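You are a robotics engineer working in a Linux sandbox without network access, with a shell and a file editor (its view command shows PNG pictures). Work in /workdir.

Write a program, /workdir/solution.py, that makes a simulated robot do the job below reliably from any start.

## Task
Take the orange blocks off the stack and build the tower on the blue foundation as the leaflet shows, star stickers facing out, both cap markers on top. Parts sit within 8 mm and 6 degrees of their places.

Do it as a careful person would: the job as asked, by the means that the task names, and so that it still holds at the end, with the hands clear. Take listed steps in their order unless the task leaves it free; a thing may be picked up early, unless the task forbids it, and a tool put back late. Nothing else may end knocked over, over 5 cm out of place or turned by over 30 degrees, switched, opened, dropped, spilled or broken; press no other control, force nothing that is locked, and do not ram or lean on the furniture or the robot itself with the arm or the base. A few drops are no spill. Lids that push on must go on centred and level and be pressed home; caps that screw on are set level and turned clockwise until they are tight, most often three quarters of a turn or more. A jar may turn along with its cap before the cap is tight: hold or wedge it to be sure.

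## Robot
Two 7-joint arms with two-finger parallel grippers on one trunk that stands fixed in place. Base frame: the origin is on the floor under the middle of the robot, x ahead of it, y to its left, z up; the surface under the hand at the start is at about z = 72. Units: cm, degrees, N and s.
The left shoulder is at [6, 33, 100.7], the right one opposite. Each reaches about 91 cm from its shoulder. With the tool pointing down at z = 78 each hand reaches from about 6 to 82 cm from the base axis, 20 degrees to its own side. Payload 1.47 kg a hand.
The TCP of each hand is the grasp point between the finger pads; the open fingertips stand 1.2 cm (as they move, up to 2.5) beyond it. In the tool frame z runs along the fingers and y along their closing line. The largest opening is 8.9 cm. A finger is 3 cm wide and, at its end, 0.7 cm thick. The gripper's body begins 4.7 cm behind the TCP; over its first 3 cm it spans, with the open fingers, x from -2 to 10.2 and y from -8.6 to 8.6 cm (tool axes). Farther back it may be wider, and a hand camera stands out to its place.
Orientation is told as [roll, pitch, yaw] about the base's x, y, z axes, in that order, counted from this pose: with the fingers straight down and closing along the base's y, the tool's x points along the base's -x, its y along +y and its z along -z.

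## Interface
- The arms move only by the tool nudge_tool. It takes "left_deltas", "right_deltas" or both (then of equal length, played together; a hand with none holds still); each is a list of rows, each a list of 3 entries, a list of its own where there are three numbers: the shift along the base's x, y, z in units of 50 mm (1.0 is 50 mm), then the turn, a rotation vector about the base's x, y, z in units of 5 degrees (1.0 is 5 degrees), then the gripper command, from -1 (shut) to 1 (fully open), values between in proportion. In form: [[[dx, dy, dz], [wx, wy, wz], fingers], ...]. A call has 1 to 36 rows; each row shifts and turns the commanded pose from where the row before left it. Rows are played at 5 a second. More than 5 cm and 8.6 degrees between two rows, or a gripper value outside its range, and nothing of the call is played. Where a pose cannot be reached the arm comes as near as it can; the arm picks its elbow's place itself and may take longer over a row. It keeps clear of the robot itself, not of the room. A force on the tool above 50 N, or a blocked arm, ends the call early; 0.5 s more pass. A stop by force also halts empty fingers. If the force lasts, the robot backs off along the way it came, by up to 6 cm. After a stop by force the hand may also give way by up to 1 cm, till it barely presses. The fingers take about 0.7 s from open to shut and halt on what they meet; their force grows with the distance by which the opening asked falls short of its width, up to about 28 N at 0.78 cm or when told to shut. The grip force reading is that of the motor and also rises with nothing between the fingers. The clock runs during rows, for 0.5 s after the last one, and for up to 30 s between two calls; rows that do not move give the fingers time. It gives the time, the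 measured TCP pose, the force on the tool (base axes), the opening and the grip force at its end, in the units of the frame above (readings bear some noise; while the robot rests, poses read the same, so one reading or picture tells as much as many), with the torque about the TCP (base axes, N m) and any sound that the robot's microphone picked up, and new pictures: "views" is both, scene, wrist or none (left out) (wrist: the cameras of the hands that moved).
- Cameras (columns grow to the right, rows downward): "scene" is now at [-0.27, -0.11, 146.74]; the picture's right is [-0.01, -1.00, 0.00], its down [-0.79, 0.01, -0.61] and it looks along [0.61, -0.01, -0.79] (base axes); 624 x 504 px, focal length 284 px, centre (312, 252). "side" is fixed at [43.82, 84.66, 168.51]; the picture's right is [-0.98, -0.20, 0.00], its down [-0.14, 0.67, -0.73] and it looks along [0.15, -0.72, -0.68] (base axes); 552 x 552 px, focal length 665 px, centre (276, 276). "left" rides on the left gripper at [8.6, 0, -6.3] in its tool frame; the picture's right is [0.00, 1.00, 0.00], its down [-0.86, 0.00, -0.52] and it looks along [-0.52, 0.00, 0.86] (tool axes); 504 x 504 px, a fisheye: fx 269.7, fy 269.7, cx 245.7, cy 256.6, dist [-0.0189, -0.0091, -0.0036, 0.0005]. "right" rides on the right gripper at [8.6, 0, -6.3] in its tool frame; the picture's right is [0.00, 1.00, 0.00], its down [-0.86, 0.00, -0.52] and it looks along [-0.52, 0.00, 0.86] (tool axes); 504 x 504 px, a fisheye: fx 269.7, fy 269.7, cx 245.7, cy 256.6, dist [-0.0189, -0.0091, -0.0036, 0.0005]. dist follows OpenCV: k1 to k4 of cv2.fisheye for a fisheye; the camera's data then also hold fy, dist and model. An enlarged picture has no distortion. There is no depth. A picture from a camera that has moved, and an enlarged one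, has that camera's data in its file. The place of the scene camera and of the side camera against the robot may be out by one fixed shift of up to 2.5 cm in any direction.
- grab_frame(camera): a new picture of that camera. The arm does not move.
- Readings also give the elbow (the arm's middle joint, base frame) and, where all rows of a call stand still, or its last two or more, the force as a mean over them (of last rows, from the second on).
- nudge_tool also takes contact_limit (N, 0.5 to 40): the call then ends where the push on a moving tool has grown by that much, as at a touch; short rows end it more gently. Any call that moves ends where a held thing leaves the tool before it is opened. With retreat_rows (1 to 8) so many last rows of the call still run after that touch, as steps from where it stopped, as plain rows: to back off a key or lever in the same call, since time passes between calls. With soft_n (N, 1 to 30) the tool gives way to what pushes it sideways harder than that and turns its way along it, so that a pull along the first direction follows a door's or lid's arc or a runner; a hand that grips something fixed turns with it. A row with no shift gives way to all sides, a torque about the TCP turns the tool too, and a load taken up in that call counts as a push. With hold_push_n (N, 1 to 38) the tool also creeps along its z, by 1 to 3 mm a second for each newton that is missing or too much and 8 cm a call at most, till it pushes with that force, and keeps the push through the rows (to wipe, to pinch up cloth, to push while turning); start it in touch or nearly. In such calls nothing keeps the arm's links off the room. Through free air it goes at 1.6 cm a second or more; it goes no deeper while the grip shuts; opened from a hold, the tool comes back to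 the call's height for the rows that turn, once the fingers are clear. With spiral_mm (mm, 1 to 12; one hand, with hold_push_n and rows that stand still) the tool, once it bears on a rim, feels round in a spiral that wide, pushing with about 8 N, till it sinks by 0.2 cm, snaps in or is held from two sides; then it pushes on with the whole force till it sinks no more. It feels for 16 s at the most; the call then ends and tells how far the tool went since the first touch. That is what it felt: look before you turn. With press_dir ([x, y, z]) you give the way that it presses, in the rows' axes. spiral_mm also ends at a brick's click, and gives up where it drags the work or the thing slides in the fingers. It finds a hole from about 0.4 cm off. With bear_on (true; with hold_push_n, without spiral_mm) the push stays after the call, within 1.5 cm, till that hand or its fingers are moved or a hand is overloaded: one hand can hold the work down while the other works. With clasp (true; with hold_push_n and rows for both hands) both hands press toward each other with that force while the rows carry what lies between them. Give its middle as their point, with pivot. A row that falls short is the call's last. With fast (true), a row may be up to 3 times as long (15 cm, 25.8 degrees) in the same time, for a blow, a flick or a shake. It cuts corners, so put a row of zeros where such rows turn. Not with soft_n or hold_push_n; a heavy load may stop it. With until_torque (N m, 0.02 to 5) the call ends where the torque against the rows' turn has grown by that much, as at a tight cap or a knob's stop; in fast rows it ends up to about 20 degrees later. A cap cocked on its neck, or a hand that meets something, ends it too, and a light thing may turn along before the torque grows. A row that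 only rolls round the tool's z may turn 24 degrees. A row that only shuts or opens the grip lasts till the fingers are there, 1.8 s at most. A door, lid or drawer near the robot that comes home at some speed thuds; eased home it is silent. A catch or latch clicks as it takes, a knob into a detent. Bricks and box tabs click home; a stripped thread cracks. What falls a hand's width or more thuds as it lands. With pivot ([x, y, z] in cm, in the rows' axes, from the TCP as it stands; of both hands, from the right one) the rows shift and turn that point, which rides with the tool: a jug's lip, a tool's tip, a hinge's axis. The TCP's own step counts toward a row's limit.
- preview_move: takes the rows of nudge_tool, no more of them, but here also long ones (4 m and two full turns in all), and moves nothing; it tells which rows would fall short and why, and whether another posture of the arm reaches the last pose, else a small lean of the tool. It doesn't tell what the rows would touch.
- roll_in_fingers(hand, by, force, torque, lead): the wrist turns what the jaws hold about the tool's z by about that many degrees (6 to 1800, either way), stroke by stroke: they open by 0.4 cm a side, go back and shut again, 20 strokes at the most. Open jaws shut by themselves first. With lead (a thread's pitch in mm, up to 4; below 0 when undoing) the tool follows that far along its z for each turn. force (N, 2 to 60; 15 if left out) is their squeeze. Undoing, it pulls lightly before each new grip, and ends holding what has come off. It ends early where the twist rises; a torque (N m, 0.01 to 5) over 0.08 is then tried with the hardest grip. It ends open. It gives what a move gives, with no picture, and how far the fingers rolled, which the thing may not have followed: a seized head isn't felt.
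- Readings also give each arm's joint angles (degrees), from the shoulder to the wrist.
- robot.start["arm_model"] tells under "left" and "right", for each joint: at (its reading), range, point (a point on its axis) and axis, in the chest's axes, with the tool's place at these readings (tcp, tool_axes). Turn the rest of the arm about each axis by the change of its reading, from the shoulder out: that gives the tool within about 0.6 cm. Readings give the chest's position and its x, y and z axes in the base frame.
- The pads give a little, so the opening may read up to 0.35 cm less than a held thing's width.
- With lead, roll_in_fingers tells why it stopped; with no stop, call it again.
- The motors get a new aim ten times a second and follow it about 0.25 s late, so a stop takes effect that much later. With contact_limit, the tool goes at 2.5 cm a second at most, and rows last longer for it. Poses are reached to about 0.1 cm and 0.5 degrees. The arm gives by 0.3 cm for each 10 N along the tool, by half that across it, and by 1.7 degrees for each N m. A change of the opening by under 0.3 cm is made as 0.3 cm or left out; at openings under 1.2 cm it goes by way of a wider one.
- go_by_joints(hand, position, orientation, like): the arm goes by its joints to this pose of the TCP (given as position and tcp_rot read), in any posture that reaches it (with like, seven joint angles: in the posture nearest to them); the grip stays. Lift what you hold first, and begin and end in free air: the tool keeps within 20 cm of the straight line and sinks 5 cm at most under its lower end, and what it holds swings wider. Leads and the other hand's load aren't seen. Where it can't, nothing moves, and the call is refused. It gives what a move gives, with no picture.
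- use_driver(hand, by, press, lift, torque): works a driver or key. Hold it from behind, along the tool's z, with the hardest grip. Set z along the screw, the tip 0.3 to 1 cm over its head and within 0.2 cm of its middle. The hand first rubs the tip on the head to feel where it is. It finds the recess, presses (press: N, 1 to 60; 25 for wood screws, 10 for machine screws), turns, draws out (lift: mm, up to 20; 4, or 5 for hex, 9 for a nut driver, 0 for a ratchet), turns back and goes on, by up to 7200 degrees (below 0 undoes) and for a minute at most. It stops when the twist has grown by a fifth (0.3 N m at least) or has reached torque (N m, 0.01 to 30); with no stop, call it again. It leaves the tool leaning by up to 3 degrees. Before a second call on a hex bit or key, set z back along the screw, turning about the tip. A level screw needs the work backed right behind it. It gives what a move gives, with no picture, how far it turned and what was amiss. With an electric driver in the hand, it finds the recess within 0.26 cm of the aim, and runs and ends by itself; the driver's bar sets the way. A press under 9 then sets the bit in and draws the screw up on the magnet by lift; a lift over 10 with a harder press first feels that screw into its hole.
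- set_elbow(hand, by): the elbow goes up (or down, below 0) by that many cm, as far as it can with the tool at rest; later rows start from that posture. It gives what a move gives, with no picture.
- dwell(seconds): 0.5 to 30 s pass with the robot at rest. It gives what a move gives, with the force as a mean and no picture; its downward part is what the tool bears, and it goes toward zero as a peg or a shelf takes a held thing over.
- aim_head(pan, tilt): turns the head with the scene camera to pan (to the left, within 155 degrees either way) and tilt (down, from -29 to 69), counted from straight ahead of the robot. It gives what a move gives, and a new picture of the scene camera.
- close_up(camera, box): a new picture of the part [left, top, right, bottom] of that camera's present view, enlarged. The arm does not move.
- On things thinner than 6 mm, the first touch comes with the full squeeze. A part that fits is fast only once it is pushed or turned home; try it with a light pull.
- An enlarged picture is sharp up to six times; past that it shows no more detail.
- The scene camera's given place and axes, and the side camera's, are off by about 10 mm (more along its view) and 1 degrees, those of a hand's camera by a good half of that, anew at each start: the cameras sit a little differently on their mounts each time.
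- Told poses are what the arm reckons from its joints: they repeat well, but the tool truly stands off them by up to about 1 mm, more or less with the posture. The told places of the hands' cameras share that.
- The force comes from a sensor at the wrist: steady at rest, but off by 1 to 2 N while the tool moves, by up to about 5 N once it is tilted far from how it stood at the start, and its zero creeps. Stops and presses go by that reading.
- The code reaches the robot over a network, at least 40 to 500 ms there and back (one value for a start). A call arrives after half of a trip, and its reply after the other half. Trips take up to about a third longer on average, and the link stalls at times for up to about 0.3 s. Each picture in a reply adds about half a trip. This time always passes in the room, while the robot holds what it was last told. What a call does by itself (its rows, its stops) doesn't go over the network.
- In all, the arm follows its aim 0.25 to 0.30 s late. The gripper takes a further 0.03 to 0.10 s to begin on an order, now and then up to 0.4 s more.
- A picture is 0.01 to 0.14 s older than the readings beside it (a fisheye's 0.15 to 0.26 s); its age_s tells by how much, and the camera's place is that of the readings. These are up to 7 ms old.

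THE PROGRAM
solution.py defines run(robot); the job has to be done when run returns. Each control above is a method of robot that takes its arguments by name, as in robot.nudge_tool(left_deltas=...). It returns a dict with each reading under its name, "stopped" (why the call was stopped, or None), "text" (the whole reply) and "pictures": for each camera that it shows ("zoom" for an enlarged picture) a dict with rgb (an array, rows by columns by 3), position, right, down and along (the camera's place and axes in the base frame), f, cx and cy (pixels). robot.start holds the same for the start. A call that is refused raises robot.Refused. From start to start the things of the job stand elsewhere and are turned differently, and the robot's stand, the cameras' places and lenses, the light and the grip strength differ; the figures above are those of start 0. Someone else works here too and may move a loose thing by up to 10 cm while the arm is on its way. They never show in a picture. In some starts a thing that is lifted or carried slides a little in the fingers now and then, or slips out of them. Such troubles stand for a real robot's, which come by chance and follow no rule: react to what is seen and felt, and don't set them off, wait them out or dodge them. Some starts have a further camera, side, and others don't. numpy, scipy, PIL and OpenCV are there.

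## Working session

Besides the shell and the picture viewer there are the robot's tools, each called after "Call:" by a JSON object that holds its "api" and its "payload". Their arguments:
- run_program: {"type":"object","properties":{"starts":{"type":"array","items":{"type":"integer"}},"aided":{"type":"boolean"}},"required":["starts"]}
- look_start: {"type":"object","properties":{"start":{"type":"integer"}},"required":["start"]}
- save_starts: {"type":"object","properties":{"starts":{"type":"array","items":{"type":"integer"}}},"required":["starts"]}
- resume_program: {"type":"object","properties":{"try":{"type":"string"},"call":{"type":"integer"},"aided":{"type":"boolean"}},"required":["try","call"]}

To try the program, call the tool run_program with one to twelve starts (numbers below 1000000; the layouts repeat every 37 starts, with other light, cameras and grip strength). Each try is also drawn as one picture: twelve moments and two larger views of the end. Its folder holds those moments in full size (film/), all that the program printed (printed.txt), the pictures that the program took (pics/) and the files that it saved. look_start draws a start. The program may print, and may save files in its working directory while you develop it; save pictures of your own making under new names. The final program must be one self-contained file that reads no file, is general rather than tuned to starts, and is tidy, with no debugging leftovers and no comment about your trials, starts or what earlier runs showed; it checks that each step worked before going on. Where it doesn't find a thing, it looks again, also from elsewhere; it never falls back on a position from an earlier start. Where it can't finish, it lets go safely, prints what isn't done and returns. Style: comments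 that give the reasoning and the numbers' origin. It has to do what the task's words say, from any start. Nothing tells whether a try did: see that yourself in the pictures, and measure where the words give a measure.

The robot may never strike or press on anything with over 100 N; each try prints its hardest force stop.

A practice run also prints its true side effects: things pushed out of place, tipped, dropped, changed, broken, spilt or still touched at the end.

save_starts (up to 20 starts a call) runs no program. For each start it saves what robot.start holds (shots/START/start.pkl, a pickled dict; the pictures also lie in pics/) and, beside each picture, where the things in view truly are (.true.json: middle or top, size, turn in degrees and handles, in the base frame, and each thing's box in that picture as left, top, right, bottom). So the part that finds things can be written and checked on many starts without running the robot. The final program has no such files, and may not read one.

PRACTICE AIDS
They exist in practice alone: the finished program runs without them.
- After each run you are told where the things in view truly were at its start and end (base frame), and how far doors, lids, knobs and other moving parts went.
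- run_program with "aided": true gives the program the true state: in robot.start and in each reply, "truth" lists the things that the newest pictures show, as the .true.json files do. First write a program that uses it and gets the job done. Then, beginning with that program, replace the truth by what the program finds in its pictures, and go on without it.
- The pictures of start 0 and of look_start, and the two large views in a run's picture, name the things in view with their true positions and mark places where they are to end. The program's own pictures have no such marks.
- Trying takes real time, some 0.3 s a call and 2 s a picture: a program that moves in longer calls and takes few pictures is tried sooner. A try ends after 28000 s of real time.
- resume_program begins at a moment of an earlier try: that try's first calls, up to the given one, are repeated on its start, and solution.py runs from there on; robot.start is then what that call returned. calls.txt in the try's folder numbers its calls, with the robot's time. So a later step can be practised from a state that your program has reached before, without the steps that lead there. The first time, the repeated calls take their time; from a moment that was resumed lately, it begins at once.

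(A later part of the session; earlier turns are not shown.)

```bash
cd /workdir && cat src/10_head.py
```

```text
"""Builds the leaflet's block tower on the blue foundation.

The blocks are wider than the jaws open, so each is carried by one stud, and each cap by one wall.
Everything is found with the two hand cameras, by fitting the known shapes to the pictures.
Units are cm and degrees; a pose is a 4 x 4 matrix in the base frame.
"""
import contextlib
import itertools

import cv2
import numpy as np
from scipy import ndimage
from scipy.spatial.transform import Rotation

# Sizes of the kit. A part's frame lies in the middle of its underside, x along its length.
PITCH = 10.3                     # from stud to stud
STUD_HEIGHT = 2.5
STUD_WIDTH = 5.3                 # near its foot, where the pads take it
SOCKET = 6.0                     # the square holes in an underside
CAP_WALL = 0.8
BODY = {'block': (20.3, 10.1, 10.2), 'cap': (8.6, 8.6, 9.4),
        'foundation': (43.7, 23.0, 3.0), 'stack': (43.7, 33.4, 3.0)}
STUD_GRID = {'block': (2, 1), 'cap': (0, 0), 'foundation': (4, 2), 'stack': (4, 3)}
LEAFLET = (19.3, 42.0, 26.5)     # an easel: depth, width, height; its print faces its -x ...
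LEAFLET_LEAN = 30.0              # ... and leans back by this much
PLATE, LAYER = BODY['foundation'][2], BODY['block'][2]
TABLE = 72.0                     # its height, as the task gives it

HANDS = ('left', 'right')
DOWN = np.diag([-1.0, 1.0, -1.0])    # the tool's axes at roll = pitch = yaw = 0


def other_hand(hand):
    return HANDS[hand == HANDS[0]]


class Trouble(Exception):
    """A step did not go as planned; the hand is free again and the step may be tried anew."""


class GiveUp(Exception):
    """The job cannot be finished."""


# ---------------------------------------------------------------- poses

def pose(rotation=np.eye(3), position=(0, 0, 0)):
    T = np.eye(4)
    T[:3, :3], T[:3, 3] = rotation, position
    return T


def turn(vector):
    """The rotation matrix of a rotation vector in degrees."""
    return Rotation.from_rotvec(np.asarray(vector, float), degrees=True).as_matrix()


def turn_vector(matrix):
    return Rotation.from_matrix(matrix).as_rotvec(degrees=True)


def upright(x, y, z, yaw=0.0):
    return pose(turn([0, 0, yaw]), (x, y, z))


def yaw_of(T):
    return np.degrees(np.arctan2(T[1, 0], T[0, 0]))


def tilt_of(T):
    return np.degrees(np.arccos(np.clip(T[2, 2], -1, 1)))


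def inverse(T):
    return np.linalg.inv(T)


def apply(T, points):
    """Points (n x 3) through one pose or a stack of poses."""
    return np.asarray(points) @ np.swapaxes(T[..., :3, :3], -1, -2) + T[..., None, :3, 3]


def shifted(T, offset):
    out = np.array(T, float)
    out[..., :3, 3] += offset
    return out


def raised(T, height):
    return shifted(T, (0, 0, height))


def difference(A, B):
    """The distance and the angle between two poses."""
    return np.linalg.norm(A[:3, 3] - B[:3, 3]), np.linalg.norm(turn_vector(A[:3, :3] @ B[:3, :3].T))


def between(A, B, share):
    spin = turn_vector(B[:3, :3] @ A[:3, :3].T)
    return pose(turn(share * spin) @ A[:3, :3], A[:3, 3] + share * (B[:3, 3] - A[:3, 3]))


def grid(*axes):
    return np.array(list(itertools.product(*axes)), float).reshape(-1, len(axes))


def wrap(angle, period=360.0):
    return (angle + period / 2) % period - period / 2


# ---------------------------------------------------------------- the things on the table

class Part:
    """A block, cap, plate or the leaflet. A starred block has its sticker on its -y side."""

    def __init__(self, kind, T, starred=False, plate=None):
        self.kind, self.T, self.starred = kind, T, starred
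        self.plate = plate           # the plate that it stands on and would move with
        self.handled = False         # whether it has left the place where it stood at first

    def studs(self):
        """The middles of the studs' feet, in the part's frame."""
        nx, ny = STUD_GRID[self.kind]
        return grid((np.arange(nx) - (nx - 1) / 2) * PITCH, (np.arange(ny) - (ny - 1) / 2) * PITCH,
                    [BODY[self.kind][2]])

    def sockets(self):
        return self.studs() * (1, 1, 0) if self.kind == 'block' else np.zeros((1, 3))

    def astray(self):
        """Whether it neither sits on studs nor stands upright on the table."""
        return self.plate is None and (tilt_of(self.T) > 0.1 or self.T[2, 3] > TABLE + 0.1)

    def boxes(self):
        """The solid as boxes in the part's frame: middles and half sizes, the body first."""
        if self.kind == 'leaflet':
            depth, width, height = LEAFLET
            tops = height * np.arange(1, 7) / 6      # the easel as a staircase that encloses it
            back = (tops - tops[0]) * np.tan(np.radians(LEAFLET_LEAN))
            half = np.c_[(depth - back) / 2, np.full(6, width / 2), tops / 2]
            return np.c_[back / 2, np.zeros(6), tops / 2], half
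        size = np.array(BODY[self.kind])
        studs = self.studs() + (0, 0, STUD_HEIGHT / 2)
        stud = np.array([STUD_WIDTH, STUD_WIDTH, STUD_HEIGHT]) / 2
        return np.vstack([size * (0, 0, 0.5), studs]), np.vstack([size / 2] + [stud] * len(studs))

    def middle(self):
        return apply(self.T, [(0, 0, BODY[self.kind][2] / 2)])[0]

    def skin(self):
        """Points on the body's faces, closer together than a stud is wide, and on the studs' tops."""
        size = np.array(BODY[self.kind])
        points = grid(*(np.linspace(-0.5, 0.5, int(length / 4.5) + 2) for length in size))
        return np.vstack([(points[abs(points).max(1) == 0.5] + (0, 0, 0.5)) * size, self.studs() + (0, 0, STUD_HEIGHT)])

    def pierced_by(self, other):
        """How deep another part reaches into this one's body, other than into a socket or a cap's mouth."""
        points = apply(inverse(self.T) @ other.T, other.skin())
        middle, half = (box[0] for box in self.boxes())
        hollow = (abs(points[:, None, :2] - self.sockets()[:, :2]).max(2) < SOCKET / 2).any(1)
        hollow &= (points[:, 2] < 2 * STUD_HEIGHT) | (self.kind == 'cap')
        return (half - abs(points - middle)).min(1)[~hollow].max(initial=0)


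class Obstacles:
    """Parts as upright prisms that reach down to the table: nothing is ever passed from below."""

    def __init__(self, parts, table, walls):
        self.table, self.walls = table, walls        # the walls' x ahead and y to the right
        rows = []
        for part in parts:
            middles, halves = part.boxes()
            R = part.T[:3, :3]
            level = R[:, np.argmin(abs(R[2, :2]))]            # an axis of the part that lies level
            along = level[:2] / np.linalg.norm(level[:2])
            axes = np.array([[*along, 0], [-along[1], along[0], 0], [0, 0, 1]])
            middles, halves = apply(part.T, middles), halves @ abs(axes @ R).T
            rows += [(*m[:2], *along, *h[:2], m[2] + h[2]) for m, h in zip(middles, halves)]
        self.prisms = np.array(rows, np.float32).reshape(-1, 7)
        self.top = self.prisms[:, 6].max(initial=table)

    def lift_needed(self, points, radii):
        """How far each set of balls (... x n x 3) must rise to be clear; below 0 where it is clear."""
        points, radii = points.astype(np.float32), np.asarray(radii, np.float32)
        need = self.table + radii - points[..., 2]
        for x, y, cos, sin, half_x, half_y, top in self.prisms:
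            dx, dy = points[..., 0] - x, points[..., 1] - y
            out_x = np.maximum(abs(dx * cos + dy * sin) - half_x, 0)
            out_y = np.maximum(abs(dy * cos - dx * sin) - half_y, 0)
            inside = radii ** 2 - out_x ** 2 - out_y ** 2
            need = np.maximum(need, np.where(inside > 0, top + np.sqrt(abs(inside)) - points[..., 2], -99))
        walled = (points[..., 0] + radii > self.walls[0]) | (points[..., 1] - radii < self.walls[1])
        return np.where(walled, 99, need).max(-1)

    def leave_room(self, part, T):
        """Whether an upright part could stand at a pose with nothing but studs in its way."""
        underside = part.skin()[part.skin()[:, 2] == 0]
        return self.lift_needed(apply(T, underside - 0.8 * np.sign(underside) + (0, 0, STUD_HEIGHT + 0.5)), 0.05) < 0


class World:
    """What is known of the things on the table."""

    def __init__(self):
        self.parts = []
        self.foundation = self.stack = None

    def obstacles(self, skip=None):
        if not self.parts:           # nothing is known yet, but nothing of the kit is higher than the leaflet
            return Obstacles([], TABLE + LEAFLET[2] + 1, (88, -90))
        # The walls lie beyond everything that stands on the table, and beyond the robot's own elbow room.
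        corners = np.vstack([apply(part.T, grid(*np.transpose([middle - half, middle + half])))
                             for part in self.parts for middle, half in [[box[0] for box in part.boxes()]]])
        walls = (max(corners[:, 0].max() + 2, 88), min(corners[:, 1].min() - 2, -68))
        return Obstacles([part for part in self.parts if part is not skip], TABLE, walls)

    def group(self, base):
        """A thing, and all that stands on it."""
        return [base] + [part for part in self.parts if part.plate is base]

    def move(self, base, T):
        change = T @ inverse(base.T)
        for part in self.group(base):
            part.T = change @ part.T

    def covered(self, part):
        """Whether something lies on a part that stands upright."""
        return not part.astray() and not self.obstacles(part).leave_room(part, raised(part.T, BODY[part.kind][2]))

    def clash(self, part, sink=0.0):
        """How deep a part lies in the table or in any other part, once it has sunk by so much."""
        probe = Part(part.kind, raised(part.T, -sink))
        others = [other for other in self.parts if other is not part and other.kind != 'leaflet']
        return max([TABLE - apply(probe.T, probe.skin())[:, 2].min()] +
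                   [a.pierced_by(b) for other in others for a, b in ((probe, other), (other, probe))])

    def unlikely(self, part):
        """By how many cm a part lies in something or floats over it, beyond what a fit may be off."""
        return max(self.clash(part) - 0.8, 0) + max(1.2 - self.clash(part, 2.0), 0)

    def seats(self, part):
        """All poses in which free studs would take a part, each as a plate and the pose in its frame."""
        for plate in (self.stack, self.foundation):
            tops = {}                # the highest stud over each stud of the plate
            for other in self.group(plate):
                if other is not part:
                    relative, blocked = inverse(plate.T) @ other.T, other.kind == 'cap'
                    for x, y, z in apply(relative, other.sockets() if blocked else other.studs()):
                        key = (round(2 * x / PITCH), round(2 * y / PITCH))
                        tops[key] = max(tops.get(key, 0), np.inf if blocked else PLATE + LAYER * round((z - PLATE) / LAYER))
            for a, b in itertools.combinations(tops, 2) if part.kind == 'block' else zip(tops, tops):
                if tops[a] == tops[b] < np.inf and abs(a[0] - b[0]) + abs(a[1] - b[1]) <= 2:
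                    for yaw in (0, 90, 180, 270) if a == b else (90, 270) if a[0] == b[0] else (0, 180):
                        yield plate, upright((a[0] + b[0]) * PITCH / 4, (a[1] + b[1]) * PITCH / 4, tops[a], yaw)

    def settle(self, part):
        """Works out from a part's measured pose whether it stands on the table or on studs, and levels it there."""
        (x, y, z), part.plate = part.T[:3, 3], None
        if tilt_of(part.T) < 4:
            layer = TABLE + PLATE + LAYER * round((z - TABLE - PLATE) / LAYER)
            for plate in (self.stack, self.foundation):
                gaps = apply(part.T, part.sockets())[:, None, :2] - apply(plate.T, plate.studs())[:, :2]
                if abs(z - layer) < 1 and np.linalg.norm(gaps, axis=2).min(1).max() < 1.2:
                    part.T, part.plate = upright(x, y, layer, yaw_of(part.T)), plate
            if z < TABLE + 1:
                part.T = upright(x, y, TABLE, yaw_of(part.T))
```

```bash
cd /workdir && cat src/40_plan.py
```

```text
# ---------------------------------------------------------------- the leaflet, and how to get a part to its place

class Slot:
    """A place in the tower, in the foundation's frame."""

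    def __init__(self, name, kind, x, y, layer, yaw=0, starred=False):
        self.name, self.kind, self.starred = name, kind, starred
        self.T = upright(x * PITCH, y * PITCH, PLATE + layer * LAYER, yaw)
        self.period = 360 if starred else 180 if kind == 'block' else 90      # turns that leave the part the same
        self.part = None

    def holds(self, part):
        """Whether a part sits here, to within the task's 8 mm and 6 degrees."""
        if (part.kind, part.starred) != (self.kind, self.starred) or not part.plate or part.plate.kind != 'foundation':
            return False
        miss = inverse(part.plate.T @ self.T) @ part.T
        return np.linalg.norm(miss[:3, 3]) < 0.8 and abs(wrap(yaw_of(miss), self.period)) < 6


def tower_steps():
    """The leaflet's steps 2 to 6, with x to the right and y to the back. Half a turn leaves the tower the same."""
    return [[Slot(f'step 2, block {n + 1}', 'block', x, 0, 0, 90) for n, x in enumerate((-1.5, -0.5, 0.5, 1.5))],
            [Slot(f'step 3, block {n + 1}', 'block', x, 0.5, 1) for n, x in enumerate((-1, 1))],
            [Slot(f'step 4, block {n + 1}', 'block', x, -0.5, 1) for n, x in enumerate((-1, 1))],
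            [Slot('step 5, back starred block', 'block', 0, 0.5, 2, 180, True),
             Slot('step 5, front starred block', 'block', 0, -0.5, 2, 0, True)],
            [Slot('step 6, back cap', 'cap', -0.5, 0.5, 3), Slot('step 6, front cap', 'cap', 0.5, -0.5, 3)]]


UNSEAT = STUD_HEIGHT + 1.2       # a lift that takes a part off its studs, or the fingers off a part
HOVER = STUD_HEIGHT + 1.7        # where a carried part waits over its place, with room for a slide in the fingers
SWING = 10.0                     # a lift that lets a block, taken lying on its side, swing down under the fingers
FALLEN = 40.0                    # tilted by more than this, a part is first set up again
MARGINS = (1.6, 1.1, 0.6)        # room round a carried part: as planned, and what may be given up on the way
RELAY_COST = 10.0                # a set-down on the way weighs about as much as a very steep lean
# A way to hold a part: the tool's pose in the part's frame, the shift in it that takes the fingers off,
# and how far the hand goes straight up or down with the part.
GRIP = np.dtype([('T', float, (4, 4)), ('off', float, 3), ('lift', float), ('lean', float), ('width', float), ('opening', float)])


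def grips_on(places, depth, leans, width, opening, fallen=False, swings=False):
    """Grips from both sides at some places: poses whose z points out of the part, and x along the closing line.

    The hand may lean about that line. A stud tapers, so a leaning pad bears on it with its lowest corner alone,
    and that corner goes to the place. In a hole the corner goes this deep, and the 3 cm wide finger is centred.
    Each grip comes twice: as the part is taken, and as it is set down, by when it may have swung into line.
    """
    def grip(place, lean, lift):
        R, angle = turn([lean, 0, 0]) @ turn([0, 0, -90]) @ DOWN, np.radians(abs(lean) + 1e-6)
        aside = np.sign(lean) * (depth * np.tan(angle) - min(depth / np.tan(angle), 3 * np.cos(angle))) / 2
        T = place @ pose(R, (0, aside, -depth) - R @ (-1.5 * np.sign(lean), 0, fingertip(width)))
        return T, -5 * T[:3, 2] if fallen else UNSEAT * place[:3, 2], SWING if fallen else lift, lean, width, opening

    return np.array([[grip(place, lean, UNSEAT), grip(place, 0 if swings else lean, HOVER)] for lean in leans
                     for place in [place @ upright(0, 0, 0, side) for place in places for side in (0, 180)]], GRIP)


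def cap_walls(height, wall):
    return [upright(0, 0, 0, yaw) @ upright((BODY['cap'][0] - wall) / 2, 0, height) for yaw in (0, 90, 180, 270)]


# The jaws close along a block's length, so that its weight does not turn it between the pads.
STUDS = [upright(x, 0, LAYER + 0.35) for x in (-PITCH / 2, PITCH / 2)]
GRIPS = {'block': grips_on(STUDS, 0, (-20, -10, 0, 12, 20, 30, 40, 50, 60), STUD_WIDTH, 7.4),
         'cap': grips_on(cap_walls(BODY['cap'][2], CAP_WALL), 2.9, (-20, -10, 0, 10, 20, 30, 40), CAP_WALL, 3.4)}
# A fallen part is taken by whatever faces up or aside. A block on its end is taken across its upper stud.
UNDERSIDE = pose(turn([180, 0, 0]))
ACROSS = grips_on([stud @ upright(0, 0, 0, 90) for stud in STUDS], 0, (-60, -50, 50, 60), STUD_WIDTH, 7.4, True, True)
FALLEN_GRIPS = {
    'block': np.vstack([grips_on(STUDS, 0, (-60, -50, -40, -20, 0, 20, 40, 50, 60), STUD_WIDTH, 7.4, True, True),
                        ACROSS[abs(ACROSS['T'][:, 0, 0, 3]) > PITCH / 2],
                        grips_on([UNDERSIDE], 2.0, (-50, -40, -20, 0, 20, 40, 50), PITCH - SOCKET, 7.4, True, True)]),
    'cap': np.vstack([grips_on(cap_walls(BODY['cap'][2], CAP_WALL), 2.3, (-55, -40, -25, 0, 25, 40, 55), CAP_WALL, 3.4, True),
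                      grips_on([UNDERSIDE @ wall for wall in cap_walls(0, 1.05)], 2.0, (-50, -35, -20, 0, 20, 35, 50), 1.05, 3.4, True)])}


def stand_off(T, grip):
    """The tool's pose just clear of a part that lies at T."""
    return T @ shifted(grip['T'], grip['off'])


class Spot:
    """Where a part is to be set down: on a plate's studs (pose in the plate's frame) or on the table."""

    def __init__(self, plate, T, slot=None, tip=0.0, roll=0.0):
        self.plate, self.local, self.slot = plate, T, slot
        self.tip = tip               # beyond the arm's reach a block comes in tipped up by this, its near edge first
        self.roll = roll             # a part that is laid on its side is let go this far short, and falls the rest

    def seated(self):
        return self.local if self.plate is None else self.plate.T @ self.local

    def released(self):
        edge = upright(-np.sign(self.tip) * BODY['block'][0] / 2, 0, 0)
        return self.seated() @ edge @ pose(turn([self.roll, -self.tip, 0])) @ inverse(edge)

    def receive(self, part):
        """Notes that the part now sits here. Returns the slot that this fills, if any."""
        part.T, part.plate, part.handled = self.seated(), self.plate, True
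        if self.slot:
            self.slot.part = part
        return self.slot


class Carry:
    """One hand takes one part, in one grip, to one spot."""

    def __init__(self, hand, part, grips, spot):
        self.hand, self.part, self.spot = hand, part, spot
        self.grip, self.hold = grips
        self.rough = self.grip['lift'] == SWING      # then it is not known just how the part hangs, or how it will lie
        self.posture = None          # the joint angles to begin with, at the perch over the part


class Planner:
    def __init__(self, world, reach):
        self.world, self.reach = world, reach
        self.steps = tower_steps()
        self.slots = [slot for step in self.steps for slot in step]
        self.failed = []             # carries that came to nothing; other grips are then preferred

    def recount(self):
        for slot in self.slots:
            slot.part = next((part for part in self.world.parts if slot.holds(part)), None)

    def loose(self, kind):
        """The parts of a kind that are not yet in the tower."""
        return [part for part in self.world.parts if part.kind == kind and part not in [slot.part for slot in self.slots]]

    # ---- one carry

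    def sidestep(self, part, T):
        """A small shift away from the parts that stand right beside this pose, to go up or down clear of them."""
        away = np.zeros(2)
        size = np.array(BODY[part.kind][:2]) / 2
        for other in self.world.parts if tilt_of(T) < 30 else ():
            if other is not part and other.kind in GRIPS and abs(other.T[2, 3] - T[2, 3]) < LAYER / 2:
                relative = inverse(T) @ other.T
                gap = abs(relative[:2, 3]) - size - abs(relative[:2, :2]) @ BODY[other.kind][:2] / 2
                if gap.max() < 1.5 and gap.min() < -2:
                    away[gap.argmax()] -= np.sign(relative[gap.argmax(), 3])
        return np.r_[T[:2, :2] @ np.sign(away) * 1.6, 0]

    def strain(self, hand, part, grips, T, obstacles):
        """For each grip, how near the arm is to its full stretch with the part at pose T; infinite where it won't do."""
        reach, tools, off, opening = self.reach[hand], T @ grips['T'], stand_off(T, grips), grips['opening'].max()
        over = shifted(tools, np.outer(grips['lift'], (0, 0, 1)))
        spare = np.min([reach.spare(poses) for poses in (tools, off, over, shifted(over, self.sidestep(part, T)))], 0)
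        good = (spare >= 0) & (tools[:, 2, 2] < -0.3)
        for poses in (tools, off) if tilt_of(T) > 5 else (tools,):
            if good.any():
                good[good] = (reach.clear(poses[good], body_points(opening), obstacles, 0.8) &
                              reach.clear(poses[good], finger_points(opening), obstacles, 0.1))
        return np.where(good, np.maximum(3 - spare, 0), np.inf)

    def errand(self, carry, held, spot):
        """For a part held at this pose in the tool frame: the hover beside the spot, the load's hull, the obstacles."""
        part, hold = carry.part, carry.hold
        hover = shifted(spot.released() @ inverse(held), self.sidestep(part, spot.seated()) + (0, 0, hold['lift']))
        hull = [apply(T, part.skin()) for T in [held] + carry.rough * [inverse(carry.grip['T'])]]
        return hover, np.vstack([hand_points(hold['width']), *hull]), self.world.obstacles(part)

    def options(self, part, T, spots):
        """Carries of the part from pose T to any of the spots, as (cost, carry), the cheapest first."""
        grips, obstacles, found = (GRIPS if tilt_of(T) < FALLEN else FALLEN_GRIPS)[part.kind], self.world.obstacles(part), []
        # A block that comes in tipped leans over its near end, so nothing may stand there.
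        ends = grid([-BODY['block'][0] / 2, BODY['block'][0] / 2], [0], [LAYER])
        spots = [spot for spot in spots if not spot.plate or (obstacles.leave_room(part, spot.seated()) and (
            not spot.tip or obstacles.lift_needed(apply(spot.released(), ends), 0.05) < 0))]
        # A lean toward the camera's side brings it near to things, and a steep one leaves the pads little hold.
        lean = grips['lean'][:, 0]
        awkward = np.where(lean < 0, 2 - lean / 5, (lean > 0) * 1.5 + lean / 12 + (lean > 50) * 6)
        for hand in HANDS:
            taking = awkward + self.strain(hand, part, grips[:, 0], T, obstacles)
            taking += sum(4 * (grips[:, 0] == carry.grip) for carry in self.failed if (carry.hand, carry.part) == (hand, part))
            usable, taking = grips[np.isfinite(taking)], taking[np.isfinite(taking)]
            for spot in spots if len(usable) else ():
                goal = spot.released()
                cost = taking + self.strain(hand, part, usable[:, 1], goal, obstacles) + 1.5 * abs(spot.tip) + 10 * bool(spot.tip)
                rolls = self.reach[hand].wrist(np.array([T, goal]) @ usable['T'])[1] % 360
                cost = cost + abs(rolls[:, 1] - rolls[:, 0]) / 60 + np.linalg.norm(goal[:2, 3] - T[:2, 3]) / 25
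                found += [(cost[k], Carry(hand, part, usable[k], spot)) for k in np.flatnonzero(np.isfinite(cost))]
        return sorted(found, key=lambda option: option[0])

    def works(self, carry, T):
        """Whether the arm gets through the whole carry, from its perch before to its perch after, in some posture."""
        reach, grip, hold, goal = self.reach[carry.hand], carry.grip, carry.hold, carry.spot.released()
        hover, hull, obstacles = self.errand(carry, inverse(hold['T']), carry.spot)
        grasp, release = T @ grip['T'], goal @ hold['T']
        lifted = shifted(grasp, self.sidestep(carry.part, T) + (0, 0, grip['lift']))
        ways = [next(reach.routes(reach.perch(P, self.world.obstacles()), off, hand_points(grip['opening']), obstacles, 1.0, 3.0), None)
                for P, off in ((grasp, stand_off(T, grip)), (raised(release, 9), stand_off(goal, hold)))]
        if ways[0] is None or ways[1] is None:
            return False
        for path in itertools.islice(reach.routes(lifted, hover, hull, obstacles, MARGINS[0], 1.5), 0, 12, 4):
            chain = np.vstack([along(ways[0]), [grasp], along(path), [release], along(ways[1][::-1])])
            carry.posture, room = reach.joints.posture(chain, obstacles)
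            if room > 0.3:
                return True
        return False

    def best(self, part, T, spots):
        """The cheapest carry that also has a free path, with its cost. Past the first few, only some are tried."""
        options = self.options(part, T, spots)
        return next(((cost, carry) for cost, carry in options[:8] + options[8::len(options) // 12 + 1] if self.works(carry, T)),
                    (np.inf, None))

    # ---- places to set a part down

    def goals(self, slot, tips=(0,)):
        return [Spot(self.world.foundation, slot.T @ upright(0, 0, 0, yaw), slot, tip)
                for yaw in range(0, 360, slot.period) for tip in tips]

    def resting_spots(self, part):
        """Free studs where a part can wait, other than a place that the leaflet keeps for a part to come."""
        kept = [self.world.foundation.T @ slot.T for slot in self.slots]
        return [Spot(plate, T) for plate, T in self.world.seats(part)
                if min(difference(plate.T @ T, other)[0] for other in kept + [part.T]) > 1]

    def table_spots(self, part, roll=0, yaws=range(0, 360, 45)):
        """Free places on the table, for a part that is rolled by this angle about its length.

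        The table stands square to the robot, so it surely fills the rectangle round the things that stand on it.
        """
        feet = np.vstack([apply(other.T, other.skin())[:, :2] for other in self.world.parts
                          if other.plate is None and other.kind != 'leaflet'])
        low, high = feet.min(0), feet.max(0)
        poses = np.array([upright(x, y, 0, yaw) for x, y, yaw in grid(*map(np.arange, low, high, (5, 5)), yaws)])
        poses = poses @ pose(turn([roll, 0, 0]))
        points = apply(poses, part.skin())
        free = self.world.obstacles(part).lift_needed(points * (1, 1, 0) + (0, 0, TABLE + 3.1), 3.0) < 0
        free &= ((points[..., :2] > low) & (points[..., :2] < high)).all((1, 2))
        return [Spot(None, raised(T, TABLE - points[..., 2].min()), roll=25 * np.sign(roll)) for T in poses[free]]

    def refuges(self, carry, origin):
        """Spots where a hand could get rid of its load: where it came from, or else the nearest."""
        part = carry.part
        spots = sorted(self.resting_spots(part) + self.table_spots(part), key=lambda spot: np.dot(difference(spot.seated(), part.T), (1, 0.2)))
        return (spot for spot in origin + spots if self.within_reach(carry, spot))

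    def within_reach(self, carry, spot):
        obstacles = self.world.obstacles(carry.part)
        return np.isfinite(self.strain(carry.hand, carry.part, np.array([carry.hold]), spot.released(), obstacles)[0])

    # ---- the order of the work

    def plan(self, parts, slot):
        """The first carry on the cheapest way of getting any of the parts into the slot, with that way's cost."""
        for tips in ((0,), (4, -4, 8, -8, 12, -12, 16, -16, 20, -20))[:2 if slot.kind == 'block' else 1]:
            spots = self.goals(slot, tips)
            cost, carry = min((self.best(part, part.T, spots) for part in parts), key=lambda option: option[0])
            relays = []
            for part in parts if cost > RELAY_COST + 5 + 1.5 * tips[0] else ():
                for rest in self.resting_spots(part):
                    second = self.options(part, rest.seated(), spots)
                    first = self.options(part, part.T, [rest]) if second else []
                    if first:
                        relays.append((first[0][0] + second[0][0] + RELAY_COST, part, rest))
            for estimate, part, rest in sorted(relays, key=lambda relay: relay[0])[:10]:
                if estimate < cost:
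                    first, second = self.best(part, part.T, [rest]), self.best(part, rest.seated(), spots)
                    if first[0] + second[0] + RELAY_COST < cost:
                        cost, carry = first[0] + second[0] + RELAY_COST, first[1]
            if carry:
                break
        return cost, carry

    def fill(self, slot):
        """The plan for a slot. Parts that were moved before go first, then the stack from the top."""
        rank = {part: 99 if part.plate is not self.world.stack or part.handled else round(part.T[2, 3] / LAYER)
                for part in self.loose(slot.kind)
                if part.starred == slot.starred and not part.astray() and not self.world.covered(part)}
        for level in sorted(set(rank.values()), reverse=True):
            cost, carry = self.plan([part for part in rank if rank[part] == level], slot)
            if carry:
                return cost, carry
        return np.inf, None

    @contextlib.contextmanager
    def in_thought(self):
        """Whatever is done to the world and the slots in here is undone again."""
        parts = list(self.world.parts)
        saved = [(thing, dict(vars(thing))) for thing in parts + self.slots]
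        try:
            yield
        finally:
            self.world.parts = parts
            for thing, state in saved:
                vars(thing).update(state)

    def rehearse(self, order):
        """What it would cost to fill these slots in this order."""
        total = 0.0
        with self.in_thought():
            for slot in order:
                for _ in range(3):
                    cost, carry = self.fill(slot)
                    if carry is None or carry.spot.receive(carry.part):
                        break
                    total += RELAY_COST + 5
                total += min(cost, 100)
        return total

    def rescue(self):
        """A carry that brings a cap out from where the finished tower would hide it, if there is such a cap."""
        goals = [goal for slot in self.slots if slot.kind == 'cap' and not slot.part for goal in self.goals(slot)]
        for cap in [cap for cap in self.loose('cap') if not cap.astray()]:
            spots = []
            with self.in_thought():
                self.world.parts += [Part('block', self.world.foundation.T @ slot.T) for slot in self.slots
                                     if slot.kind == 'block' and not slot.part]
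                if self.best(cap, cap.T, goals)[1] is None:
                    spots = [(self.best(cap, spot.seated(), goals)[0], spot) for spot in self.table_spots(cap, yaws=[0])]
            for cost, spot in sorted(spots, key=lambda option: option[0]):
                turned = [Spot(None, spot.local @ upright(0, 0, 0, yaw)) for yaw in (0, 90, 180, 270)]
                carry = self.best(cap, cap.T, turned)[1] if np.isfinite(cost) else None
                if carry:
                    return carry
        return None

    def tidy(self, part, slot):
        """A carry for a part that lies astray or in the tower's way: into the slot if it belongs there, else aside.

        A fallen part that can't be set up at once is first laid on its side, where a hand can then get at its top.
        """
        fits = (part.kind, part.starred) == (slot.kind, slot.starred) and tilt_of(part.T) < FALLEN
        carry = self.plan([part], slot)[1] if fits else None
        studs = [spot for spot in self.resting_spots(part) if spot.plate is self.world.stack and spot.local[2, 3] < LAYER]
        carry = carry or self.best(part, part.T, studs + self.table_spots(part))[1]
        if carry or tilt_of(part.T) < FALLEN:
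            return carry
        grips, obstacles = FALLEN_GRIPS[part.kind][:, 0], self.world.obstacles(part)
        from_top = grips[grips['T'][:, 2, 2] < 0]
        return self.best(part, part.T, [
            spot for spot in self.table_spots(part, 90) + self.table_spots(part, -90)
            if any((self.strain(hand, part, from_top, spot.seated(), obstacles) == 0).sum() > 2 for hand in HANDS)])[1]

    def next_carry(self):
        """What to do next, in the leaflet's order; None if the tower stands or no way is found."""
        step = next((step for step in self.steps if not all(slot.part for slot in step)), None)
        if step is None:
            return None
        if not any(slot.part for slot in step) and self.rehearse(step[::-1]) < self.rehearse(step):
            step.reverse()
        slot = next(slot for slot in step if not slot.part)
        strays = [part for kind in GRIPS for part in self.loose(kind)
                  if (part.astray() or part.plate is self.world.foundation) and not self.world.covered(part)]
        for part in sorted(strays, key=lambda part: -part.middle()[2]):
            carry = self.tidy(part, slot)
            if carry:
                return carry
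        return (slot.kind == 'block' and self.rescue()) or self.fill(slot)[1]
```

```bash
cd /workdir && cat src/50_job.py
```

```text
# ---------------------------------------------------------------- the job

def tool_pose(arm, x, y, z, camera_side, lean):
    """The left hand with its camera to that side (a bearing) and its fingers leaning that way; the right mirrors it."""
    side = np.sign(arm.reach.shoulder[1])
    return pose(turn([0, 0, side * camera_side + 180]) @ turn([0, lean, 0]) @ DOWN, (x, side * y, z))


PARKED = (34, 44, 126, -60, 45)          # out of the other arm's way, with the middle of the table in view
# High views of the whole table. The hand turns widely between them, which shows how its camera sits.
ROUND = (PARKED, (42, 44, 124, 120, 0), (44, 44, 124, 0, 35), (44, 16, 124, -40, 40), (46, 8, 124, -90, 0))
OTHER_ROUND = ((30, 58, 124, -30, 35), (52, 46, 124, -70, 40), (58, 30, 124, 30, 25), (56, 10, 124, -60, 20),
               (36, 18, 124, 0, 15))
SLIDE_PER_GAP = 4.0                      # the stud's taper: the jaws close by 1 mm as it slides out by 4 mm
MOST_CARRIES = 45                        # twelve parts, with ample room for relays and mishaps


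class Job:
    def __init__(self, robot):
        self.arms = {hand: Arm(robot, hand) for hand in HANDS}
        self.world = World()
        self.eyes = Eyes(robot, self.world, self.arms)
        self.planner = Planner(self.world, {hand: arm.reach for hand, arm in self.arms.items()})
        self.rounds = itertools.cycle((ROUND, OTHER_ROUND))

    # ---- getting about

    def other(self, arm):
        return self.arms[other_hand(arm.hand)]

    def go(self, arm, goal):
        """Takes an empty hand to a pose along a free path."""
        if max(difference(arm.aim, goal)) > 1:
            path = arm.reach.route(arm.angles, arm.aim, goal, hand_points(arm.opening), self.world.obstacles(), 1.0, 3.0)
            if path is None:
                raise Trouble(f'the {arm.hand} hand has no free path')
            arm.follow(path, BRISK)

    def rise(self, arm):
        """Takes an empty hand up over everything; where no path seems free, by feeling its way."""
        perch = arm.reach.perch(arm.aim, self.world.obstacles())
        try:
            self.go(arm, perch)
        except Trouble:
            arm.feel([perch], 10)

    def travel(self, arm, goal, posture=None):
        """Takes an empty hand up, over by its joints, and down to a pose, so that it arrives in a chosen posture."""
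        obstacles, joints = self.world.obstacles(), arm.reach.joints
        self.rise(arm)
        if posture is None:
            posture = joints.postures(arm.reach.perch(goal, obstacles), [0])[0]
        home = joints.postures(tool_pose(arm, 42, 36, 128, 0, 0), [0])[0]
        # A wide swing can be refused, as the tool would stray too far from the straight line; smaller ones are not.
        for stops in ([posture], [(arm.angles + posture) / 2, posture], [home, posture]):
            if all(joints.clear_between(arm.angles, stop, obstacles) and arm.swing(stop) for stop in stops):
                return self.go(arm, goal)
        raise Trouble(f'the {arm.hand} arm cannot change its posture')

    def park(self, arm):
        goal = tool_pose(arm, *PARKED)
        if max(difference(arm.aim, goal)) > 3:
            self.travel(arm, goal)

    def viewpoint(self, arm, T):
        """From just off a part, the hand backs away along its fingers to see more of it, as far as there is room."""
        poses = shifted([T] * 3, np.outer((4.5, 3.0, 1.5), -T[:3, 2]))
        good = (arm.reach.spare(poses) > 0) & arm.reach.clear(poses, body_points(OPEN), self.world.obstacles(), 1.0)
        return poses[good.argmax()] if good.any() else T

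    # ---- looking

    def look_round(self, places):
        views = []
        for arm in self.arms.values():
            self.park(self.other(arm))
            if arm.opening < OPEN:
                self.rise(arm)
                arm.jaws(OPEN)
            for place in places:
                with contextlib.suppress(Trouble):           # the other views will do
                    self.travel(arm, tool_pose(arm, *place))
                    views.append(self.eyes.look(arm))
        return views

    def survey(self, doubtful=()):
        """Looks over the whole table, and again from other places while something does not show."""
        for places in itertools.islice(self.rounds, 3):
            views = self.look_round(places)
            doubtful = self.eyes.review(views, doubtful) if self.eyes.calibrated else self.eyes.discover(views)
            if not doubtful:
                break
        self.planner.recount()
        for part in doubtful:
            print(f'A {part.kind} is nowhere to be seen.')
        if not self.eyes.calibrated or any(part.kind not in GRIPS for part in doubtful):
            raise GiveUp('the kit was not found')

    def look_close(self, arm):
        """Views from a hand and from the parked one. Only the first tells exactly where things are for that hand."""
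        views = [self.eyes.look(arm), self.eyes.look(self.other(arm))]
        views[1].slack *= 8
        return views

    # ---- one carry

    def confirm(self, views, part):
        """Measures a thing from near by. Returns whether it is still where it was."""
        expected = part.T
        if not self.eyes.confirm(views, part):
            raise Trouble(f'the {part.kind} does not show where it should')
        distance, angle = difference(expected, part.T)
        return distance < 1.5 and angle < 8

    def take(self, arm, carry):
        """Grips the part and lifts it clear."""
        part, grip = carry.part, carry.grip
        self.park(self.other(arm))
        self.rise(arm)
        arm.opening = grip['opening']
        self.travel(arm, self.viewpoint(arm, stand_off(part.T, grip)), carry.posture)
        if abs(arm.gap - arm.opening) > 0.3:
            arm.jaws(arm.opening)
        if not self.confirm(self.look_close(arm), part):
            raise Trouble(f'the {part.kind} has been moved')
        touched = arm.feel([stand_off(part.T, grip), part.T @ grip['T']], 7)
        if not touched:
            arm.jaws(0)
        if touched or abs(arm.gap - grip['width']) > 0.45:
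            arm.jaws(grip['opening'])
            arm.glide([stand_off(part.T, grip)])
            raise Trouble(f'the grip on a {part.kind} failed')
        sidestep, first_gap = self.planner.sidestep(part, part.T), arm.gap
        arm.load, arm.held, part.plate = part, inverse(arm.T) @ part.T, None
        arm.glide([raised(arm.aim, grip['lift'])])
        if carry.rough:
            arm.held = inverse(carry.hold['T'])
        else:
            slide = SLIDE_PER_GAP * max(first_gap - arm.gap, 0)
            arm.held = inverse(arm.T) @ raised(part.T, -slide)
            arm.glide([raised(arm.aim, slide), shifted(arm.aim, sidestep + (0, 0, slide))])

    def bring(self, arm, carry, spot):
        """Carries the load to just beside and over the spot."""
        hover, hull, obstacles = self.planner.errand(carry, arm.held, spot)
        paths = (arm.reach.route(arm.angles, arm.aim, hover, hull, obstacles, margin, 1.5) for margin in MARGINS)
        path = next((path for path in paths if path is not None), None)
        if path is None:
            raise Trouble(f'the {carry.part.kind} has no free path')
        arm.follow(path, STEADY)

    def seat(self, arm, carry, spot):
        """Measures the load and its spot, and lowers it by touch till it sits down."""
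        part = carry.part
        # A socket takes a stud from 6 mm off. Should it ride on the stud twice all the same, places round it are tried.
        for offset in ((0, 0), (0, 0), (0.8, 0), (-0.8, 0), (0, 0.8), (0, -0.8)):
            self.bring(arm, carry, spot)
            views = self.look_close(arm)
            still = not spot.plate or self.confirm(views, spot.plate)
            if not self.eyes.check_grip(views, arm):
                raise Trouble(f'the {part.kind} has turned in the fingers')
            if not still and not self.planner.within_reach(carry, spot):
                raise Trouble(f'the {spot.plate.kind} has been moved out of reach')
            if still:
                goal = shifted(spot.released() @ inverse(arm.held), spot.seated()[:3, :2] @ offset)
                touched = arm.feel([raised(goal, HOVER), raised(goal, -0.8)], 5)
                height = arm.T[2, 3] - goal[2, 3]
                if touched and height < STUD_HEIGHT / 2:
                    return
                arm.glide([raised(arm.aim, max(HOVER - height, 1))])
        raise Trouble(f'the {part.kind} does not sit down')

    def let_go(self, arm, hold, spot):
        part, arm.load = arm.load, None
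        arm.jaws(OPEN if spot.tip else hold['opening'])
        spot.receive(part)
        off = shifted(arm.aim, spot.released()[:3, :3] @ hold['off'] if spot.roll else part.T[:3, :3] @ hold['off'])
        arm.glide([off, self.viewpoint(arm, off)], 1.2)

    def put(self, arm, carry, spot):
        """Sets the load down on a spot, lets go, and checks how it stands."""
        if carry.rough:
            self.bring(arm, carry, spot)
            arm.feel([spot.released() @ carry.hold['T']], 4)
            self.let_go(arm, carry.hold, spot)
            return self.survey([carry.part])
        self.seat(arm, carry, spot)
        self.let_go(arm, carry.hold, spot)
        if not self.confirm(self.look_close(arm), carry.part) or (spot.slot and not spot.slot.holds(carry.part)):
            raise Trouble(f'the {carry.part.kind} does not stand as it should')

    def unload(self, arm, carry, origin):
        """Sets a load down that can't go on: on a free spot if there is a way, else gently on whatever is below."""
        for spot in itertools.islice(self.planner.refuges(carry, origin), 4):
            if arm.load:
                with contextlib.suppress(Trouble):
                    self.put(arm, carry, spot)
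        if arm.load:
            with contextlib.suppress(Trouble):
                arm.feel([raised(arm.aim, TABLE - arm.aim[2, 3])], 5)
            arm.load = None
            arm.jaws(carry.hold['opening'])

    def carry_out(self, carry):
        arm, part = self.arms[carry.hand], carry.part
        origin = [] if part.astray() else [Spot(part.plate, inverse(part.plate.T) @ part.T if part.plate else part.T)]
        try:
            self.take(arm, carry)
            self.put(arm, carry, carry.spot)
        except Trouble as trouble:
            print(f'Looking again, as {trouble}.')
            self.planner.failed.append(carry)
            if arm.load:
                self.unload(arm, carry, origin)
            self.survey([part])

    def build(self):
        """Works till a look over the whole table leaves nothing more to do."""
        self.survey()
        for _ in range(MOST_CARRIES):
            carry = self.planner.next_carry()
            if carry is None:
                self.survey()
                carry = self.planner.next_carry()
                if carry is None:
                    return
            self.carry_out(carry)


def run(robot):
    job = Job(robot)
    try:
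        job.build()
    except (GiveUp, Trouble, robot.Refused) as why:
        print(f'Stopping, as {why}.')
    for arm in job.arms.values():
        with contextlib.suppress(Trouble, robot.Refused):
            job.park(arm)
    undone = [slot.name for slot in job.planner.slots if not slot.part]
    print('Not done: ' + '; '.join(undone) + '.' if undone else 'The tower stands as the leaflet shows.')
```

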